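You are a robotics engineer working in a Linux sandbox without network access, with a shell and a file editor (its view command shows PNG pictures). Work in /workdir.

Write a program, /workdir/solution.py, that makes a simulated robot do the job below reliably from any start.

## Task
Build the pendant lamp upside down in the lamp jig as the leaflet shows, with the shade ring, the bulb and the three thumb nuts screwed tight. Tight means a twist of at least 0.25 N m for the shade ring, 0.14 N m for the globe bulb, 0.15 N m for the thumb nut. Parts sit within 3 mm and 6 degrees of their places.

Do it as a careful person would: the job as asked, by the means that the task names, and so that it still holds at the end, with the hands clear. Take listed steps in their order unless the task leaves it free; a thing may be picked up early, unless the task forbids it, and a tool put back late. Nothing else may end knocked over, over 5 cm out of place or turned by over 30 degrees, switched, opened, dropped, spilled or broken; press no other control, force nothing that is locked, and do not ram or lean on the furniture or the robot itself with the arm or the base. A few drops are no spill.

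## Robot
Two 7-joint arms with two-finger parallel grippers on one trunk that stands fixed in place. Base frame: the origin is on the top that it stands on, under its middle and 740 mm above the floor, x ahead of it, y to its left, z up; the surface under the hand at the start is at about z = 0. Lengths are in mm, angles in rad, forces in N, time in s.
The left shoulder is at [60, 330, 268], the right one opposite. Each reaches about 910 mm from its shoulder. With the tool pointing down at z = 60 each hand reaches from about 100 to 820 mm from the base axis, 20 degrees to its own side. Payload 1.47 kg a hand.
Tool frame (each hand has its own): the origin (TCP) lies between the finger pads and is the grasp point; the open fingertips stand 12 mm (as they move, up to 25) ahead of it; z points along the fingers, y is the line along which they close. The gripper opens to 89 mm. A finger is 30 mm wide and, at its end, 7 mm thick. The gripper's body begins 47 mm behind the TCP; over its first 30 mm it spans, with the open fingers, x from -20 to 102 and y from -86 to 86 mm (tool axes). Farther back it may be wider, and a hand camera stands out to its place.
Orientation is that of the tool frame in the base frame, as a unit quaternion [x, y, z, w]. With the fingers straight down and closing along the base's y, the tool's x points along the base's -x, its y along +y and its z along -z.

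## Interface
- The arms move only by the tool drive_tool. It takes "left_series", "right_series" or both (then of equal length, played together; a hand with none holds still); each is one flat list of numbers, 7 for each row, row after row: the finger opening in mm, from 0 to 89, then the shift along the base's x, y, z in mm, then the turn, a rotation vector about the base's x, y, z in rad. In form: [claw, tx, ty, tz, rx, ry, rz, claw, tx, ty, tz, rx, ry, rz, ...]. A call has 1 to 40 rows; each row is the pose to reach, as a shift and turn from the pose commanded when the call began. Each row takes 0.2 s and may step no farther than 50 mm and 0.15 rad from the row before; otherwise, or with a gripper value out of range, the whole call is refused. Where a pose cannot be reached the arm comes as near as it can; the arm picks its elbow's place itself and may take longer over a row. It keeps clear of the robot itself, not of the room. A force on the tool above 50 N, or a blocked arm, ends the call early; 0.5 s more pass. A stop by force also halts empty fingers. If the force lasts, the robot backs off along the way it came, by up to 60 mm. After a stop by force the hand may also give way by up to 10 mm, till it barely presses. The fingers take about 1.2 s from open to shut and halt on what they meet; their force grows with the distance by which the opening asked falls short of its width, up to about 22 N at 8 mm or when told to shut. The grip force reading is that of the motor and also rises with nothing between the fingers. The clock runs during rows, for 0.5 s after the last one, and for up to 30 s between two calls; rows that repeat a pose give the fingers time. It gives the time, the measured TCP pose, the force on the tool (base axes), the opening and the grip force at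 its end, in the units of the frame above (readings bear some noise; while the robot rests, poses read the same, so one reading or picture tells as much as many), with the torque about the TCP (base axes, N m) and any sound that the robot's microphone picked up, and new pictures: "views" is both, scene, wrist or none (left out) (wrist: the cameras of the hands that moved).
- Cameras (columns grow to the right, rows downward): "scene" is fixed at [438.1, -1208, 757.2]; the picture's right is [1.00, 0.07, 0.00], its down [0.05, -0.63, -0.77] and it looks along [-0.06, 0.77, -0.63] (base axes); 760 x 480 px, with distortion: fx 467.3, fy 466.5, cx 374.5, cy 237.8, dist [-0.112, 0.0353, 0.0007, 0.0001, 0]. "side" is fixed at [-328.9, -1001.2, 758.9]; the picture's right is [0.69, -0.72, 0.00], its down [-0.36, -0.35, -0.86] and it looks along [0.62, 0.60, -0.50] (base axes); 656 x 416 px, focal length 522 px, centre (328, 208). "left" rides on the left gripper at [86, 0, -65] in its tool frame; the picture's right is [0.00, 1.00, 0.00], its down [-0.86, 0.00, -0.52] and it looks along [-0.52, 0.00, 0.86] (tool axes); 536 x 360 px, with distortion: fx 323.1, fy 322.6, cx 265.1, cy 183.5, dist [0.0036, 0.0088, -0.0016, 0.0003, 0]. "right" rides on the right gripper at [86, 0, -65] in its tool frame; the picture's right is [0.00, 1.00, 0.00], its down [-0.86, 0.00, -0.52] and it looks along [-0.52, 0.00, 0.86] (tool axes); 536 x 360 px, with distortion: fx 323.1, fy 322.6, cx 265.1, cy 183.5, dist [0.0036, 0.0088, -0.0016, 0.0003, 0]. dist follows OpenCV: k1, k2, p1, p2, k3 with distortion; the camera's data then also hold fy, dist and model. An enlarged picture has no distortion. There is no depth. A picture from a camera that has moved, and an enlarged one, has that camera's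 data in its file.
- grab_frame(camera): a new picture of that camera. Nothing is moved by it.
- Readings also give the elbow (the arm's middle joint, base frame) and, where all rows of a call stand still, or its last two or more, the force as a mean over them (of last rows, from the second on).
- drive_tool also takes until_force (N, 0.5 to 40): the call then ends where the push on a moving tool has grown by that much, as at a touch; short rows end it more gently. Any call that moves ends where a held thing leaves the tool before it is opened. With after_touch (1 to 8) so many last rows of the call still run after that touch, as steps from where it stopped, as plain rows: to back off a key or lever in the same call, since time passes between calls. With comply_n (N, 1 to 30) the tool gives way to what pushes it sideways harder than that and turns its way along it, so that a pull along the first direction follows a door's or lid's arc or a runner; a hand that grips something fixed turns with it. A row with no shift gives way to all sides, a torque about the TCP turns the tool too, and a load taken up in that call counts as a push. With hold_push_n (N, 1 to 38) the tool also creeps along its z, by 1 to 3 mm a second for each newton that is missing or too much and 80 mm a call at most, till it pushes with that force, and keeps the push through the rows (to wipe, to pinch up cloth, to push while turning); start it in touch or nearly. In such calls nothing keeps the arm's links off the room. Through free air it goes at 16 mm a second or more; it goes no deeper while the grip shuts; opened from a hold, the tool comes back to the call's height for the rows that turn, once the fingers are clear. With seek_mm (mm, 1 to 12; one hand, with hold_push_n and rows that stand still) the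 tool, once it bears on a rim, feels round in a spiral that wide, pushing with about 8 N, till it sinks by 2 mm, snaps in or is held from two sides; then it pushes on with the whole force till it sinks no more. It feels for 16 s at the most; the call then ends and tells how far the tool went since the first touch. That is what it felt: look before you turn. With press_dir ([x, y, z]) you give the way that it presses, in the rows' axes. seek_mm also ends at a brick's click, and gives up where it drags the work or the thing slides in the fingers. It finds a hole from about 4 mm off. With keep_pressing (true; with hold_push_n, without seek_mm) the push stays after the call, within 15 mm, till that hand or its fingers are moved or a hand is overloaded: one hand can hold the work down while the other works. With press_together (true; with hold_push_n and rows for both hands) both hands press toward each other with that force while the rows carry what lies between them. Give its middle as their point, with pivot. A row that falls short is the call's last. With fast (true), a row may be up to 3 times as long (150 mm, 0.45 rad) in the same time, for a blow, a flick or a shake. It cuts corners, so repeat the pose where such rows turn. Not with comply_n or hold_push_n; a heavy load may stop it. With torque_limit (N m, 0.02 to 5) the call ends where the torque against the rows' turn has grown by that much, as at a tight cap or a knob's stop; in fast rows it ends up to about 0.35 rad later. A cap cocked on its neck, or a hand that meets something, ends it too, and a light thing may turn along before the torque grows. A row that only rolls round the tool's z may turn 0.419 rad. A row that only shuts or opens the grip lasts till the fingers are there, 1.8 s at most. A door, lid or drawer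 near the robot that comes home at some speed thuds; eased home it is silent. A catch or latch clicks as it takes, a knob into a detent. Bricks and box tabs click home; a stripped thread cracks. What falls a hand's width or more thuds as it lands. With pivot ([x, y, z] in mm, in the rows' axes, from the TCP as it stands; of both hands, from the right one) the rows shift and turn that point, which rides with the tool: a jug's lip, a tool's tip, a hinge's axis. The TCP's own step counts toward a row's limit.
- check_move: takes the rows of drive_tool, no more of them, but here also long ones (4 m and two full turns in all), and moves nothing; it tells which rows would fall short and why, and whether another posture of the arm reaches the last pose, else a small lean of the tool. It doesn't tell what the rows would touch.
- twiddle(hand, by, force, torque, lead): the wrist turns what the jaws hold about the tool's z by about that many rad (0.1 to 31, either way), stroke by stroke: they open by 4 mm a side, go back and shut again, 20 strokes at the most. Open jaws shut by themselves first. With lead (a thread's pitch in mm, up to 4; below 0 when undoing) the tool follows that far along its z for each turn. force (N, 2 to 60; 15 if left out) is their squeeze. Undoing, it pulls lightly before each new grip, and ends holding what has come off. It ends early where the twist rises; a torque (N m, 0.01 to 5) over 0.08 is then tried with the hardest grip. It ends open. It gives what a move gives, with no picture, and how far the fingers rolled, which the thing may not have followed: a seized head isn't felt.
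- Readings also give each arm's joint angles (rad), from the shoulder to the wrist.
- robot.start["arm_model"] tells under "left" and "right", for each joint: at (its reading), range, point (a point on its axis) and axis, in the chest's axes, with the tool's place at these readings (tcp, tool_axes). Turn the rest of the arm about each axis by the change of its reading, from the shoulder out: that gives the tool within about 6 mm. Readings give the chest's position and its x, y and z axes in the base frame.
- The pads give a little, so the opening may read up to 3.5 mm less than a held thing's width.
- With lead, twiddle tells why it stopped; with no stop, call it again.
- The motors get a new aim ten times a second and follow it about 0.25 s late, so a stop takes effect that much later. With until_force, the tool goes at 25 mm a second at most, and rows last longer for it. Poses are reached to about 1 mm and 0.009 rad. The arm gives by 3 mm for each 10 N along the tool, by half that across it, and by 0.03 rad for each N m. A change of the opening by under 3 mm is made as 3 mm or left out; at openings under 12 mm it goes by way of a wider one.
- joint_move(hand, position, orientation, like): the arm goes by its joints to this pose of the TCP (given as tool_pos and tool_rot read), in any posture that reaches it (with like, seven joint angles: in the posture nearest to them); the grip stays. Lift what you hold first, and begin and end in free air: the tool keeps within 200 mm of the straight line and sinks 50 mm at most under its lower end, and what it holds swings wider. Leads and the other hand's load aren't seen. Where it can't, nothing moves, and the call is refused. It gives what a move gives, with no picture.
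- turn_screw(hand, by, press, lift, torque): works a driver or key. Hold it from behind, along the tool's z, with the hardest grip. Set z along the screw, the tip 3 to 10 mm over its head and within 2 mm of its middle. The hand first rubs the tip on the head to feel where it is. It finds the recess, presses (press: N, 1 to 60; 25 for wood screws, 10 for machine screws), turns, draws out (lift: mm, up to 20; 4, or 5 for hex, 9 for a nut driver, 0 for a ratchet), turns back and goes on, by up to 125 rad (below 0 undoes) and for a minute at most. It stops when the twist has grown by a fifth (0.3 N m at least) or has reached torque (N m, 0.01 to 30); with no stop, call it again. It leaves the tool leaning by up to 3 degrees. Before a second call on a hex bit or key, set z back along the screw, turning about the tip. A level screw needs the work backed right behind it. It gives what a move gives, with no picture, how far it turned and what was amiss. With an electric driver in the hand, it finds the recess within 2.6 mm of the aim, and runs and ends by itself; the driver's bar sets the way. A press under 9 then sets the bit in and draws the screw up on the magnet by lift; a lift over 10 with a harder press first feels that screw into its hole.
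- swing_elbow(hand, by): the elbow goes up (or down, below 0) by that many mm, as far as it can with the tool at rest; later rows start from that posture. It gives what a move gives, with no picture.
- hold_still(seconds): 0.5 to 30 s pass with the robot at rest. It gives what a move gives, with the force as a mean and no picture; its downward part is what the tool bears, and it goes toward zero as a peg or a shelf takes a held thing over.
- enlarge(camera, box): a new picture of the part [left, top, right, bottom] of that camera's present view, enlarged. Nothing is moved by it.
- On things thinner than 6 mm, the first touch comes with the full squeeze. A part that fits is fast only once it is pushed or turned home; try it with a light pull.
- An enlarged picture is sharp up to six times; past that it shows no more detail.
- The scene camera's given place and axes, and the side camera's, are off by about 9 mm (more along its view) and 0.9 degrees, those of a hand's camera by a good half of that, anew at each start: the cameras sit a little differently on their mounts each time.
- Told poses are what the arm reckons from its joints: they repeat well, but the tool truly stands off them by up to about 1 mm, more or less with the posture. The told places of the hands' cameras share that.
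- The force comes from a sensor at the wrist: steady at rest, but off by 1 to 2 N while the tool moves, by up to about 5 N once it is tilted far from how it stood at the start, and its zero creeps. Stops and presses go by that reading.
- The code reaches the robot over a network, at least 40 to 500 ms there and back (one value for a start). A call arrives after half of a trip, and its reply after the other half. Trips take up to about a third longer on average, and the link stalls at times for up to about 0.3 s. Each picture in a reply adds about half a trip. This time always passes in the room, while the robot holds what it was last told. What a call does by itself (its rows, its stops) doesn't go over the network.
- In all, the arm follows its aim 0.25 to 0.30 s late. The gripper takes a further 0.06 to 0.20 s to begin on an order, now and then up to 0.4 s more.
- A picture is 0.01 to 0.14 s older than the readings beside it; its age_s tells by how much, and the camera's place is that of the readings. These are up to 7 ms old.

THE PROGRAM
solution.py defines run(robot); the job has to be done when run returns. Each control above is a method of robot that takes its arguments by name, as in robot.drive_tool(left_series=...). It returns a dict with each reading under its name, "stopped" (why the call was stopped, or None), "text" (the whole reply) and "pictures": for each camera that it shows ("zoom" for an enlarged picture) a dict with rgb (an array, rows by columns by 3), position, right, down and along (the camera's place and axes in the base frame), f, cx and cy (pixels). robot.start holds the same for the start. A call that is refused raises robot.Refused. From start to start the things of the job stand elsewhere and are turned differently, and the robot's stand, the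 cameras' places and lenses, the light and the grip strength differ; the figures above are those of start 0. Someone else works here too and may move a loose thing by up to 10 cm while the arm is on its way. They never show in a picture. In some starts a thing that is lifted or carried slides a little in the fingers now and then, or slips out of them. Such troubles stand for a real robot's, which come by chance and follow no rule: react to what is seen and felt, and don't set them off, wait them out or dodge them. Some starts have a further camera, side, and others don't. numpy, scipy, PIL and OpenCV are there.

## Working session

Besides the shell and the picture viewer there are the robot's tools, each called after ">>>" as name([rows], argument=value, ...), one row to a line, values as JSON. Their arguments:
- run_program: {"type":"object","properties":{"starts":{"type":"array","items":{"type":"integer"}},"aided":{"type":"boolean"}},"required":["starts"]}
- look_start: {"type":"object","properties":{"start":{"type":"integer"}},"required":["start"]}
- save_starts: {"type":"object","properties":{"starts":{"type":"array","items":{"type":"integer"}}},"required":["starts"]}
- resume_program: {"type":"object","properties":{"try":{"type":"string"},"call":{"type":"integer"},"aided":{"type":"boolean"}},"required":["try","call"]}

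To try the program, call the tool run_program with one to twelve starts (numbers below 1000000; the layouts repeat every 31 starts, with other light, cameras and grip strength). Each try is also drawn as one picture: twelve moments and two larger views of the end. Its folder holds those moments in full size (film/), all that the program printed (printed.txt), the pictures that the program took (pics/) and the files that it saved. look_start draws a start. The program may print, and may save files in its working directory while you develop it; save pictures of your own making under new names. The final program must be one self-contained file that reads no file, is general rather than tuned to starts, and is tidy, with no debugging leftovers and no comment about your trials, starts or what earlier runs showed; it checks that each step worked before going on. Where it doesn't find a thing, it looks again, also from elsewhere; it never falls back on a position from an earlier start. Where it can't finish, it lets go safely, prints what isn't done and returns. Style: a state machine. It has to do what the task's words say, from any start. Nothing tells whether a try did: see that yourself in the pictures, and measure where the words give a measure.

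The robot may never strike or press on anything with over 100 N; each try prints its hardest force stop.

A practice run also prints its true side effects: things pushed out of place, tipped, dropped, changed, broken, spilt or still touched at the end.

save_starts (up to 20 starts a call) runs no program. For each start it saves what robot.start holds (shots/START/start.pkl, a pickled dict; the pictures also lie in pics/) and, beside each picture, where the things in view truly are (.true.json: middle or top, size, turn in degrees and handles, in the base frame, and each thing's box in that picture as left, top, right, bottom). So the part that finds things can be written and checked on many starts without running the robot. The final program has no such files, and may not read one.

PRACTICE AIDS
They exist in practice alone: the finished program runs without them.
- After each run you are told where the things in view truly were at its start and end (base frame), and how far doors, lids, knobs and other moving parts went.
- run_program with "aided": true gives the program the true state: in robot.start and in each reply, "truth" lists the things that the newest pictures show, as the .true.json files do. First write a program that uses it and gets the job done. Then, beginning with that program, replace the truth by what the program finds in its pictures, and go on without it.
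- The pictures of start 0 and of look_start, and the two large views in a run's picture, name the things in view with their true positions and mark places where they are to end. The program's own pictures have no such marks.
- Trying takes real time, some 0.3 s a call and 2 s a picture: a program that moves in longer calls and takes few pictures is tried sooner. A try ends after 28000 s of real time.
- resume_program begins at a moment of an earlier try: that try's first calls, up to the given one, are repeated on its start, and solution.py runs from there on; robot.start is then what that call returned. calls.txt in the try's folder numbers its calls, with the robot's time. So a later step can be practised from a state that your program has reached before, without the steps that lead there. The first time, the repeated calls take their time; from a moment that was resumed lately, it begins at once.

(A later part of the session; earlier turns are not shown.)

```bash
cd /workdir; ls -la . dev dev/src; wc -l dev/src/*.py dev/*.py
```

```text
.:
total 136
drwxr-xr-x  8 agent agent  4096 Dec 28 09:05 .
drwxr-xr-x 22 root  root   4096 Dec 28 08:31 ..
drwxr-xr-x  2 agent agent  4096 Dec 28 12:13 __pycache__
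drwxr-xr-x  3 agent agent  4096 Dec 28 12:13 dev
-rw-r--r--  1 agent agent   672 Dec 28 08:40 lay.py
-rw-r--r--  1 agent agent 42229 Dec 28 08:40 lay.txt
-rw-r--r--  1 agent agent   740 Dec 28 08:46 mont.py
drwxr-xr-x  2 agent agent  4096 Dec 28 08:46 pics
drwxr-xr-x 32 agent agent  4096 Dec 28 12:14 runs
drwxr-xr-x 36 agent agent  4096 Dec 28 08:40 shots
-rw-r--r--  1 agent agent 42584 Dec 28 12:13 solution.py
drwxr-xr-x  3 agent agent  4096 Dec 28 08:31 start0

dev:
total 132
drwxr-xr-x 3 agent agent 4096 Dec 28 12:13 .
drwxr-xr-x 8 agent agent 4096 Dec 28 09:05 ..
-rw-r--r-- 1 agent agent 4562 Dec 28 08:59 ba.py
-rw-r--r-- 1 agent agent 3042 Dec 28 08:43 base.py
-rw-r--r-- 1 agent agent 2206 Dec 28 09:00 cal007.pkl
-rw-r--r-- 1 agent agent 2643 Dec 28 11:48 dl.py
-rw-r--r-- 1 agent agent  432 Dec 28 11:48 dry.py
-rw-r--r-- 1 agent agent 1175 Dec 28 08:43 e1.py
-rw-r--r-- 1 agent agent 1188 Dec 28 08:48 e2.py
-rw-r--r-- 1 agent agent 1287 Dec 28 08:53 e3.py
-rw-r--r-- 1 agent agent 1573 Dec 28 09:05 e4.py
-rw-r--r-- 1 agent agent 1542 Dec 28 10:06 e5.py
-rw-r--r-- 1 agent agent 2619 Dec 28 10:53 e6.py
-rw-r--r-- 1 agent agent 1896 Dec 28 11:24 e7.py
-rw-r--r-- 1 agent agent 3442 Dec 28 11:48 e8.py
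-rw-r--r-- 1 agent agent 1671 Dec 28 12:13 e9.py
-rw-r--r-- 1 agent agent 1721 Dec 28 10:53 fake.py
-rw-r--r-- 1 agent agent 3799 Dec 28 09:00 fing.py
-rw-r--r-- 1 agent agent 3240 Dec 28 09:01 fing2.py
-rw-r--r-- 1 agent agent 1949 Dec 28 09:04 g1.py
-rw-r--r-- 1 agent agent  878 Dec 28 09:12 g2.py
-rw-r--r-- 1 agent agent 1139 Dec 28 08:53 kin0.py
-rwxr-xr-x 1 agent agent  194 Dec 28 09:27 mk.sh
-rw-r--r-- 1 agent agent 3476 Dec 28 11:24 rig.py
drwxr-xr-x 2 agent agent 4096 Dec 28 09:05 src
-rw-r--r-- 1 agent agent  576 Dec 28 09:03 t1.py
-rw-r--r-- 1 agent agent  471 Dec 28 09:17 t2.py
-rw-r--r-- 1 agent agent  853 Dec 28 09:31 t3.py
-rw-r--r-- 1 agent agent  364 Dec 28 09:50 t4.py
-rw-r--r-- 1 agent agent 1667 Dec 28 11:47 t5.py
-rw-r--r-- 1 agent agent 1581 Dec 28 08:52 t_kin.py
-rw-r--r-- 1 agent agent 2068 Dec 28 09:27 x.py

dev/src:
total 52
drwxr-xr-x 2 agent agent  4096 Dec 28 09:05 .
drwxr-xr-x 3 agent agent  4096 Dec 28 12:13 ..
-rw-r--r-- 1 agent agent  8585 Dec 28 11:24 10_geometry.py
-rw-r--r-- 1 agent agent  3234 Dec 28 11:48 15_shapes.py
-rw-r--r-- 1 agent agent  7853 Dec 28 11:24 20_picture.py
-rw-r--r-- 1 agent agent  5725 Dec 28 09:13 40_chain.py
-rw-r--r-- 1 agent agent 12040 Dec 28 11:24 50_arm.py
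  227 dev/src/10_geometry.py
   52 dev/src/15_shapes.py
  141 dev/src/20_picture.py
  112 dev/src/40_chain.py
  263 dev/src/50_arm.py
   80 dev/ba.py
   51 dev/base.py
   44 dev/dl.py
   11 dev/dry.py
   28 dev/e1.py
   20 dev/e2.py
   23 dev/e3.py
   34 dev/e4.py
   17 dev/e5.py
   33 dev/e6.py
   24 dev/e7.py
   40 dev/e8.py
   22 dev/e9.py
   27 dev/fake.py
   56 dev/fing.py
   52 dev/fing2.py
   25 dev/g1.py
   13 dev/g2.py
   23 dev/kin0.py
   55 dev/rig.py
    8 dev/t1.py
    9 dev/t2.py
   16 dev/t3.py
    5 dev/t4.py
   25 dev/t5.py
   26 dev/t_kin.py
   35 dev/x.py
 1597 total
```

```bash
cd /workdir; cat dev/src/00*.py dev/src/10_geometry.py dev/src/15_shapes.py
```

```text
from functools import cached_property

import cv2
import numpy as np
from scipy import ndimage
from scipy.spatial.transform import Rotation

cv2.setNumThreads(1)

# ---------------------------------------------------------------------------
# Geometry (mm, rad)
# ---------------------------------------------------------------------------

X, Y, Z = np.eye(3)
DOWN = np.diag([-1.0, 1.0, -1.0])


def unit(v):
    v = np.asarray(v, float)
    return v / np.maximum(np.linalg.norm(v, axis=-1, keepdims=True), 1e-12)


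def turn(vector):
    return Rotation.from_rotvec(vector).as_matrix()


def turn_vector(matrix):
    return Rotation.from_matrix(matrix).as_rotvec()


def swing(a, b):
    """The smallest rotation that takes direction a to direction b."""
    return turn(unit(np.cross(a, b) + 1e-9 * X) * angle_between(a, b))


def angle_between(a, b):
    return float(np.arccos(np.clip(unit(a) @ unit(b), -1, 1)))


def wrap(angle, period=2 * np.pi):
    return (angle + period / 2) % period - period / 2


def heading(angle):
    angle = np.asarray(angle, float)
    return np.stack([np.cos(angle), np.sin(angle), 0 * angle], -1)


def flat_distance(a, b):
    return float(np.hypot(a[0] - b[0], a[1] - b[1]))


class Pose:
    def __init__(self, p=(0, 0, 0), R=np.eye(3)):
        self.p, self.R = np.array(p, float), np.array(R, float)

    def __mul__(self, other):
        return Pose(self.R @ other.p + self.p, self.R @ other.R)

    def __call__(self, points):
        return np.asarray(points, float) @ self.R.T + self.p

    def inverse(self):
        return Pose(-self.R.T @ self.p, self.R.T)

    def shifted(self, by):
        return Pose(self.p + by, self.R)

    def turned(self, rotation, about=None):
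        about = self.p if about is None else about
        return Pose(about + rotation @ (self.p - about), rotation @ self.R)

    @property
    def axis(self):
        return self.R[:, 2]

    @property
    def yaw(self):
        return float(np.arctan2(self.R[1, 0], self.R[0, 0]))

    @property
    def tilt(self):
        return angle_between(self.axis, Z)


def upright(p, yaw=0.0):
    return Pose(p, turn(Z * yaw))


def tool_down(p, yaw):
    return Pose(p, turn(Z * yaw) @ DOWN)


# ---------------------------------------------------------------------------
# Solids: each gives a signed distance and the edges that an eye may see
# ---------------------------------------------------------------------------

NOTHING = np.zeros((0, 3))


def around(count):
    return np.linspace(0, 2 * np.pi, count, endpoint=False)


class Lathe:
    """A solid of revolution about z. Rims are (r, z) circles that show; walls are chains whose outlines show."""

    def __init__(self, profile, rims=(), walls=(), at=(0, 0, 0), opaque=True):
        profile, self.rims, self.at = np.array(profile, float), rims, np.array(at, float)
        self.walls = [pair for chain in walls for pair in zip(chain, chain[1:])]
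        self.bulky, self.opaque, self.cell = True, opaque, 0.25
        self.low, self.high = np.array([0.0, profile[:, 1].min() - 4]), profile.max(0) + 4
        mask = np.zeros(np.ceil((self.high - self.low) / self.cell).astype(int)[::-1] + 1, np.uint8)
        cv2.fillPoly(mask, [np.round((profile - self.low) / self.cell * 16).astype(np.int32)], 1, shift=4)
        outside, inside = (cv2.distanceTransform(m, cv2.DIST_L2, 5) for m in (1 - mask, mask))
        self.grid = (outside - np.maximum(inside - 1, 0)) * self.cell
        spokes = heading(around(8 + int(self.high[0] / 8)))
        corners = cv2.approxPolyDP(cv2.convexHull(profile.astype(np.float32)), 1.5, True)[:, 0]
        self.hull = np.vstack([r * spokes + z * Z for r, z in corners if r > 0.25 * (self.high[0] - 4)]) + self.at

    def distance(self, points):
        points = points - self.at
        rz = np.stack([np.hypot(points[..., 0], points[..., 1]), points[..., 2]], -1)
        near = np.clip(rz, self.low, self.high)
        index = np.round((near - self.low) / self.cell).astype(int)
        return self.grid[index[..., 1], index[..., 0]] + np.linalg.norm(rz - near, axis=-1)

    def edges(self, eye):
        eye = eye - self.at
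        points, tangents = [NOTHING], [NOTHING]
        for r, z in self.rims:
            angles = around(int(np.clip(3 * r, 24, 120)))
            points.append(r * heading(angles) + z * Z)
            tangents.append(heading(angles + np.pi / 2))
        reach, bearing = np.hypot(eye[0], eye[1]), np.arctan2(eye[1], eye[0])
        for (r0, z0), (r1, z1) in self.walls:
            dr, dz = r1 - r0, z1 - z0
            cosine = (r0 + dr * (eye[2] - z0) / dz) / max(reach, 1e-6)
            if abs(cosine) < 1:
                count = max(1, int(np.hypot(dr, dz) / 1.5))
                t = (np.arange(count)[:, None] + 0.5) / count
                for out in heading(bearing + np.arccos(cosine) * np.array([1, -1])):
                    points.append((r0 + t * dr) * out + (z0 + t * dz) * Z)
                    tangents.append(np.tile(unit(dr * out + dz * Z), (count, 1)))
        return np.vstack(points) + self.at, np.vstack(tangents)


class Ball:
    bulky = opaque = True

    def __init__(self, at, radius):
        self.at, self.radius = np.array(at, float), radius
        self.hull = self.at + radius * unit([d for d in np.array(list(np.ndindex(3, 3, 3))) - 1 if d.any()])

    def distance(self, points):
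        return np.linalg.norm(points - self.at, axis=-1) - self.radius

    def edges(self, eye):
        sight, sine = unit(eye - self.at), self.radius / np.linalg.norm(eye - self.at)
        ring = heading(around(80)) @ swing(Z, sight).T
        return self.at + self.radius * (sine * sight + np.sqrt(1 - sine ** 2) * ring), np.cross(sight, ring)


class Slab:
    """A box; shows is 'all', 'top' (the edges of its upper face) or None. One that is not solid is a slot."""

    def __init__(self, low, high, shows=None, pose=Pose(), solid=True):
        self.low, self.high = np.minimum(low, high).astype(float), np.maximum(low, high).astype(float)
        self.shows, self.pose, self.bulky, self.opaque = shows, pose, solid, solid
        self.hull = pose(self.low + (self.high - self.low) * np.array(list(np.ndindex(2, 2, 2))))

    def distance(self, points):
        d = np.abs((points - self.pose.p) @ self.pose.R - (self.low + self.high) / 2) - (self.high - self.low) / 2
        return np.linalg.norm(np.maximum(d, 0), axis=-1) + np.minimum(d.max(-1), 0)

    def edges(self, eye):
        points, tangents = [NOTHING], [NOTHING]
        size = self.high - self.low
        for axis in range(3) if self.shows else ():
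            count = int(np.clip(size[axis] / 1.5, 2, 30))
            for corner in np.ndindex(2, 2, 2):
                if not corner[axis] and (self.shows == 'all' or corner[2]):
                    steps = np.outer((np.arange(count) + 0.75) / (count + 0.5), np.eye(3)[axis])
                    points.append(self.low + size * (corner + steps))
                    tangents.append(np.tile(np.eye(3)[axis], (count, 1)))
        return self.pose(np.vstack(points)), np.vstack(tangents) @ self.pose.R.T


class Wire:
    """A thin rod through these points; it shows, but hides nothing."""
    bulky = opaque = False
    hull = NOTHING

    def __init__(self, points, radius):
        self.points, self.tangents, self.radius = (points[1:] + points[:-1]) / 2, unit(np.diff(points, axis=0)), radius

    def edges(self, eye):
        aside = self.radius * unit(np.cross(self.tangents, eye - self.points))
        return np.vstack([self.points + aside, self.points - aside]), np.vstack([self.tangents] * 2)


class Shape:
    def __init__(self, *solids):
        self.solids = solids
        self.hull = np.vstack([solid.hull for solid in solids])
        self.middle = (self.hull.min(0) + self.hull.max(0)) / 2
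        self.extent = np.linalg.norm(self.hull - self.middle, axis=1).max() + 2

    def distance(self, points, to_sight=False):
        return np.min([solid.distance(points) for solid in self.solids
                       if (solid.opaque if to_sight else solid.bulky)], 0)

    def edges(self, eye):
        points, tangents = zip(*(solid.edges(eye) for solid in self.solids))
        return np.vstack(points), np.vstack(tangents)


class Thing:
    def __init__(self, kind, pose, shape=None):
        self.kind, self.pose, self.shape = kind, pose, shape or SHAPES[kind]

    @property
    def middle(self):
        return self.pose(self.shape.middle)

    def distance(self, points, to_sight=False):
        return self.shape.distance((points - self.pose.p) @ self.pose.R, to_sight)


# ---------------------------------------------------------------------------
# The things on the bench; each frame sits on the axis, at the underside
# ---------------------------------------------------------------------------

def tube(inner, outer, height, bevel=1.0, at=(0, 0, 0)):
    outside = [(outer, bevel), (outer, height - bevel)]
    top = [(outer - bevel, height), (inner + bevel, height), (inner, height - bevel)]
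    return Lathe([(inner, 0), (outer - bevel, 0)] + outside + top, outside + top, [outside] * (height > 8), at)


JIG_TOP, TAB, SOCKET_TOP = 45.0, 30.0, 102.0
SHADE_RIM, STUD_CIRCLE, STUD_TOP = 80.0, 109.0, 94.0
GLOBE, GLOBE_RADIUS = 61.0, 23.0
KNOB_FOOT, KNOB_TOP = 52.0, 69.0
STUDS = STUD_CIRCLE * heading(around(3))
LEAFLET_LEAN = turn(Y * np.radians(35))

BOWL = [(41 + 58.5 * np.sin(a), 80 - 80 * np.cos(a)) for a in np.linspace(0, 1.533, 16)]
NECK = [(12.7, 4.5), (12.7, 21.5), (13.2, 22), (13.8, 27), (15.7, 34), (20, 49)]
ARCH = np.linspace(0.14, np.pi / 2, 22)[:, None]

SHAPES = {
    'jig': Shape(Slab((-45, -40, 0), (45, 40, JIG_TOP), 'top'), Slab((-60, -11, 0), (60, 11, 6)),
                 Slab((-13.8, -3.7, 20), (13.8, 3.7, JIG_TOP), 'top', solid=False)),
    'block': Shape(Slab((-75, -35, 0), (75, 35, 38), 'top')),
    'rest': Shape(Slab((-37.5, -37.5, 0), (37.5, 37.5, 8))),
    'leaflet': Shape(Slab((0, -212, 0), (5, 212, 322), pose=Pose(R=LEAFLET_LEAN)), Slab((0, -212, 0), (200, 212, 5))),
    'socket': Shape(Lathe([(0, TAB), (23.3, TAB), (24.3, 31), (24.3, 35), (23.3, 36), (19, 36), (19, 82), (18, 82), (18, 101),
                           (17, SOCKET_TOP), (14.3, SOCKET_TOP), (13.5, 101), (13.5, 75), (0, 75)],
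                          [(18, 101), (17, SOCKET_TOP), (13.5, 101), (24.3, 35), (24.3, 31), (19, 36)],
                          [[(19, 37), (19, 81)], [(18.3, 84), (18.3, 100)]]),
                    Slab((-13, -3, 0), (13, 3, TAB), 'all')),
    'sleeve': Shape(tube(19.6, 27, 32)),
    'collar': Shape(tube(19.6, 29, 12)),
    'washer': Shape(tube(19.6, 28, 4, 0.6)),
    'ring': Shape(tube(19.4, 28, 14)),
    'nut': Shape(tube(3.3, 11, 16)),
    'bulb': Shape(Ball((0, 0, GLOBE), GLOBE_RADIUS),
                  Lathe([(0, 0), (5, 0), (11.7, 3.5)] + NECK + [(0, 49)], [(12.3, 4), (13.2, 22)], [NECK])),
    'shade': Shape(Lathe([(19.7, 0)] + BOWL + [(120, 77), (120, 80), (98, 80)] + [(r - 1.5, z + 2 - z / 40) for r, z in BOWL[::-1]]
                         + [(19.7, 2)], [(98, 80), (120, 80), (19.7, 2)], [BOWL]),
                   *(Lathe([(0, 80), (3, 80), (3, 93), (2, STUD_TOP), (0, STUD_TOP)], [(2.8, 93.3)], [[(3, 81), (3, 93)]], at)
                     for at in STUDS)),
    'guard': Shape(Lathe([(0, 46), (60, 36), (92, 0), (100, 0), (90, 26), (62, 44), (0, 55)], opaque=False),
                   Lathe([(0, KNOB_FOOT), (12, KNOB_FOOT), (12, 68), (11, KNOB_TOP), (0, KNOB_TOP)],
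                         [(12, 68), (11, KNOB_TOP)], [[(12, 55), (12, 68)]]),
                   Wire(97 * heading(np.linspace(0, 2 * np.pi, 91)) + 1.5 * Z, 2.0),
                   *(Wire(97 * np.sin(ARCH) * heading(a + np.pi / 6) + (1.5 + 52 * np.cos(ARCH)) * Z, 1.5) for a in around(6)),
                   *(tube(3.7, 11, 3, 0.7, at) for at in STUDS)),
}cat: 'dev/src/00*.py': No such file or directory
```

```bash
cd /workdir; cat dev/src/20_picture.py dev/src/40_chain.py
```

```text
# ---------------------------------------------------------------------------
# Pictures and the fitting of edges
# ---------------------------------------------------------------------------

PITCH = np.radians(31.15)
NOMINAL_MOUNT = Pose((86.25, 0, -64.6), [[0, -np.cos(PITCH), -np.sin(PITCH)], [1, 0, 0],
                                         [0, -np.sin(PITCH), np.cos(PITCH)]])


class Picture:
    """A picture with its camera; one from a hand also knows the tool's pose and opening."""

    def __init__(self, data, tool_place=None, mount=None, opening=None):
        self.rgb = np.asarray(data['rgb'])[..., :3]
        self.focal = np.array([data['f'], data.get('fy', data['f'])], float)
        self.centre = np.array([data['cx'], data['cy']], float)
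        self.lens = np.array(data.get('dist', np.zeros(5)), float)
        self.size = np.array(self.rgb.shape[1::-1])
        axes = turn(turn_vector(np.column_stack([data['right'], data['down'], data['along']])))
        self.camera, self.tool, self.opening = Pose(data['position'], axes), None, opening
        if mount is not None:
            self.tool = Pose(tool_place, axes @ NOMINAL_MOUNT.R.T)
            self.camera = self.tool * mount
        self.fingers = [] if mount is None else [Thing('fingers', self.tool, Shape(*finger_solids(opening)))]

    def project(self, points):
        v = (np.asarray(points, float) - self.camera.p) @ self.camera.R
        depth = np.maximum(v[..., 2], 1e-3)
        x, y = np.clip(v[..., 0] / depth, -1.5, 1.5), np.clip(v[..., 1] / depth, -1.5, 1.5)
        k1, k2, p1, p2, k3 = self.lens
        r2 = x * x + y * y
        scale = 1 + r2 * (k1 + r2 * (k2 + r2 * k3))
        return np.stack([x * scale + 2 * p1 * x * y + p2 * (r2 + 2 * x * x),
                         y * scale + 2 * p2 * x * y + p1 * (r2 + 2 * y * y)], -1) * self.focal + self.centre

    def on_level(self, uv, height):
        """Where the rays through these pixels meet the plane z = height."""
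        matrix = np.array([[self.focal[0], 0, self.centre[0]], [0, self.focal[1], self.centre[1]], [0, 0, 1]])
        xy = cv2.undistortPoints(np.array(uv, float).reshape(-1, 1, 2), matrix, self.lens)[:, 0]
        rays = np.column_stack([xy, np.ones(len(xy))]) @ self.camera.R.T
        return self.camera.p + rays * ((height - self.camera.p[2]) / np.minimum(rays[:, 2:], -0.05))

    def contains(self, uv, border=2):
        return np.all((uv >= border) & (uv <= self.size - 1 - border), -1)


    @cached_property
    def tones(self):
        """Brightness and two colour contrasts, on a logarithmic scale."""
        r, g, b = np.log(cv2.GaussianBlur(self.rgb.astype(np.float32), (0, 0), 0.6) + 14).transpose(2, 0, 1)
        return np.dstack([(r + g + b) / 3, 1.2 * (r - g), 0.6 * (r + g) - 1.2 * b])

    def sees(self, points, things):
        """Which points lie in the picture and are hidden neither by these things nor by the fingers."""
        seen = self.contains(self.project(points), 4) & ((points - self.camera.p) @ self.camera.axis > 20)
        rays = unit(self.camera.p - points)
        for thing in [*things, *self.fingers]:
            along = ((thing.middle - points) * rays).sum(1)
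            half = thing.shape.extent ** 2 - ((thing.middle - points) ** 2).sum(1) + along ** 2
            half = np.sqrt(np.maximum(half, 0))
            t, end = np.maximum(along - half, 0.8), np.minimum(along + half, np.linalg.norm(self.camera.p - points, axis=1))
            slack = 1.0 if thing in self.fingers else -0.3
            for _ in range(60):
                live = np.flatnonzero(seen & (t < end))
                if not len(live):
                    break
                free = thing.distance(points[live] + t[live, None] * rays[live], True) - slack
                seen[live[free < 0]] = False
                t[live] += np.maximum(free, 1.0)
        return seen


def sample(image, uv):
    uv = np.asarray(uv, np.float32)
    return cv2.remap(image, uv[..., 0], uv[..., 1], cv2.INTER_LINEAR, borderMode=cv2.BORDER_REPLICATE)


class Freedom:
    """The ways in which a pose is in doubt: spreads of shifts (mm) and turns (rad) in the axes of a frame."""

    def __init__(self, frame, shifts, turns=(0, 0, 0)):
        spreads = np.array([*shifts, *turns], float)
        self.pivot = frame.p
        self.twists = (np.kron(np.eye(2), frame.R.T) * spreads[:, None])[spreads > 0]

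    def moved(self, pose, amounts):
        twist = amounts @ self.twists
        return pose.turned(turn(twist[3:]), self.pivot).shifted(twist[:3])


STEP = 0.5


def edge_evidence(picture, thing, poses, others, reach):
    """For each visible edge point of the thing at poses[0]: how much the picture looks like an edge at offsets
    across it, and by how many pixels each of the further poses moves it."""
    local, tangents = thing.shape.edges(poses[0].inverse()(picture.camera.p))
    seen = picture.sees(poses[0](local), [Thing(thing.kind, poses[0], thing.shape), *others])
    offsets = np.arange(-reach - 1, reach + 1.1, STEP)
    if not seen.any():
        return np.zeros((0, len(offsets) - 4)), np.zeros((0, len(poses) - 1))
    local, tangents = local[seen], tangents[seen]
    uv = picture.project(poses[0](local))
    along = unit(picture.project(poses[0](local + 0.1 * tangents)) - uv)
    across = along[:, ::-1] * (1, -1)
    lines = uv[:, None] + offsets[:, None] * across[:, None]
    tones = sum(sample(picture.tones, lines + k * along[:, None]) for k in (-1.2, 0, 1.2)) / 3
    slope = np.linalg.norm(tones[:, 3:-1] - tones[:, 1:-3], axis=-1)
    evidence = slope / (ndimage.maximum_filter1d(slope, 9, axis=1) + 0.06)
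    moves = [((picture.project(pose(local)) - uv) * across).sum(1) for pose in poses[1:]]
    return evidence ** 2, np.column_stack(moves)


def fit(thing, pictures, freedom, others=()):
    """The pose within the freedom at which the thing's edges show best, how well they do, and how many were seen."""
    count = len(freedom.twists)
    amounts, spread = np.zeros(count), np.eye(count)
    random = np.random.default_rng(0)
    others = [other for other in others if other is not thing]
    for reach in (40, 8, 4):
        poses = [freedom.moved(thing.pose, amounts + 0.02 * way) for way in np.vstack([np.zeros(count), np.eye(count)])]
        evidence, moves = (np.vstack(part) for part in zip(*(edge_evidence(p, thing, poses, others, reach) for p in pictures)))
        if len(evidence) < 12:
            return thing.pose, 0.0, len(evidence)
        moves, rows, centre = moves / 0.02, np.arange(len(evidence)), amounts
        mean_square = moves.T @ moves / len(moves)
        for width in {40: (16, 9, 5, 3), 8: (2.5, 1.4, 0.8), 4: (0.6, 0.3, 0.15)}[reach]:
            spread = np.linalg.cholesky(np.linalg.inv(mean_square / width ** 2 + np.eye(count) * max(0.5, 2 / width)))
            widest = np.sqrt(np.diag(spread.T @ mean_square @ spread)).max()
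            smooth = ndimage.gaussian_filter1d(evidence, max(0.3, 0.1 * widest * min(count, 4) ** 0.5) / STEP, axis=1)
            smooth /= np.sqrt(np.maximum(smooth.max(1, keepdims=True), 0.3))
            tries = amounts + np.vstack([np.zeros(count), random.standard_normal((250 * count, count)) @ spread.T])
            index = np.clip(((tries - centre) @ moves.T + reach) / STEP, 0, evidence.shape[1] - 1.001)
            low = index.astype(int)
            scores = (smooth[rows, low] * (1 + low - index) + smooth[rows, low + 1] * (index - low)).mean(1)
            scores -= 0.5 * (tries ** 2).sum(1) / (1.5 * len(rows) + 60)
            amounts = tries[np.argsort(-scores)[:1 if width > 1 else 6]].mean(0)
    index = np.round(((amounts - centre) @ moves.T + reach) / STEP).astype(int).clip(0, evidence.shape[1] - 1)
    return freedom.moved(thing.pose, amounts), float(ndimage.maximum_filter1d(evidence, 3, axis=1)[rows, index].mean()), len(rows)


# ---------------------------------------------------------------------------
# Kinematics and the bulk of an arm
# ---------------------------------------------------------------------------

WIDE = 88.8


def tip_reach(opening):
    """How far the fingertips stand ahead of the TCP; the fingers ride on 55 mm links."""
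    return 11.0 + np.sqrt(55.0 ** 2 - (35.5 - (WIDE - opening) / 2) ** 2) - 42.0


def finger_solids(opening):
    half, tip = opening / 2, tip_reach(opening)
    return [Slab((-15.5, side * half, tip - back), (15.5, side * (half + thick), tip - front))
            for side in (1, -1) for thick, front, back in ((7.3, 0, 16), (13, 16, 40), (30, 40, 75))]


def hand_balls(opening):
    """Balls (x, y, z, radius) in the tool frame that fill the fingers, the body and the camera."""
    half, tip = opening / 2, tip_reach(opening)
    balls = [(x, side * (half + out), tip - back, radius) for side in (1, -1)
             for out, back, radius, span in ((3.6, 3.6, 3.7, 12.5), (3.6, 10, 3.7, 12.5), (6, 20, 6.5, 9.5),
                                             (6, 32, 7, 9), (11, 46, 10, 8), (26, 61, 13, 6))
             for x in np.linspace(-span, span, 5 if radius < 5 else 3)]
    balls += [(0, y, -68, 21) for y in (-30, 0, 30)] + [(0, y, -95, 30) for y in (-28, 28)]
    balls += [(0, 0, -125, 43), (0, 0, -165, 46), (55, 0, -100, 10), (72, 0, -88, 10), (-43, 0, -92, 19)]
    balls += [(x, y, z, 13) for y in (-9, 9) for x, z in ((86, -67), (93, -80))]
    return np.array(balls, float)


class Chain:
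    """Kinematics of one arm; every method takes a batch of joint vectors."""

    def __init__(self, model, chest):
        self.limits = np.array(model['range'])
        self.zero = np.array(model['at'])
        self.axes = unit(np.array(model['axis']) @ chest.R.T)
        self.points = chest(model['point'])
        self.tcp = chest(model['tcp'])
        self.tool = turn(turn_vector(chest.R @ np.array(model['tool_axes']).T))
        self.crosses = [np.cross(axis, np.eye(3)).T for axis in self.axes]
        self.shoulder = self.points[1]

    def forward(self, q):
        """Tool places, tool axes, joint places and joint axes."""
        q = np.atleast_2d(q) - self.zero
        R, shift = np.tile(np.eye(3), (len(q), 1, 1)), np.zeros((len(q), 3))
        points, axes = [], []
        for i, cross in enumerate(self.crosses):
            points.append(R @ self.points[i] + shift)
            axes.append(R @ self.axes[i])
            angle = q[:, i, None, None]
            R = R @ (np.eye(3) + np.sin(angle) * cross + (1 - np.cos(angle)) * (cross @ cross))
            shift = points[-1] - R @ self.points[i]
        return R @ self.tcp + shift, R @ self.tool, np.stack(points, 1), np.stack(axes, 1)

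    def solve(self, q, p, R, free, roll=True, rounds=30):
        """Least joint motion toward the poses; gives the joints and which of them arrived."""
        q = np.array(q, float)
        for _ in range(rounds):
            place, frame, points, axes = self.forward(q)
            if roll:
                spin, spins = turn_vector(R @ frame.transpose(0, 2, 1)), axes
            else:
                along = frame[:, :, 2]
                spin = np.cross(along, R[..., 2])
                spins = axes - along[:, None] * (axes * along[:, None]).sum(-1, keepdims=True)
            error = np.hstack([p - place, 300 * spin])
            miss = np.linalg.norm(error, axis=1)
            if miss.max() < 0.05:
                break
            J = np.concatenate([np.cross(axes, place[:, None] - points), 300 * spins], 2)[:, free]
            normal = J @ J.transpose(0, 2, 1) + 40 * np.eye(len(free))
            step = np.linalg.solve(normal, J @ error[..., None])[..., 0]
            q[:, free] += step / np.maximum(1, np.abs(step).max(1, keepdims=True) / 0.5)
        return q, (miss < 0.5) & ((frame[:, :, 2] * R[..., 2]).sum(-1) > 0)

    def postures(self, p, R):
        """Postures over a range of elbow swings that point the tool as asked, its roll aside."""
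        sense = self.axes[0, 2]
        bearing = np.arctan2(p[1] - self.shoulder[1], p[0] - self.shoulder[0])
        bends = (0.0,) if R[2, 2] < -0.95 else (0.0, 1.3, -1.3)
        seeds = [(sense * bearing - 0.8 * swivel, -0.2, swivel, 2.0, bend, 1.3, 0.0)
                 for swivel in np.linspace(-1.25, 1.25, 11) for bend in bends]
        q, arrived = self.solve(seeds, p, R, [0, 1, 3, 4, 5], roll=False)
        q[:, [0, 4]] = wrap(q[:, [0, 4]])
        q = q[arrived & (self.slack(q)[:, :6].min(1) > 0.06)]
        return q[np.unique(np.round(q, 1), axis=0, return_index=True)[1]]

    def rolled(self, q, R):
        """The same postures with the last joint set so that the tool has the axes R."""
        _, frame, _, axes = self.forward(q)
        q = q.copy()
        sine = (np.cross(frame[:, :, 0], R[:, 0]) * axes[:, 6]).sum(1)
        q[:, 6] = wrap(q[:, 6] + np.arctan2(sine, frame[:, :, 0] @ R[:, 0]))
        return q

    def slack(self, q):
        return np.minimum(q - self.limits[:, 0], self.limits[:, 1] - q)

    def link_balls(self, q):
        """Centres (posture, ball, 3) and radii of balls that fill the links."""
        place, frame, points, axes = self.forward(q)
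        shoulder, elbow, wrist = points[:, 1], points[:, 3], points[:, 4]
        forearm = axes[:, 4] * np.sign(((wrist - elbow) * axes[:, 4]).sum(1, keepdims=True))
        centres = [shoulder + (points[:, 2] - shoulder) * t for t in (0.35, 0.7)] + [elbow]
        centres += [wrist - forearm * back for back in (320, 240, 160, 80, 0)]
        centres += [place - frame[:, :, 2] * back for back in (247, 200)]
        return np.stack(centres, 1), np.array([75, 70, 85, 70, 55, 55, 60, 70, 62, 50], float)
```

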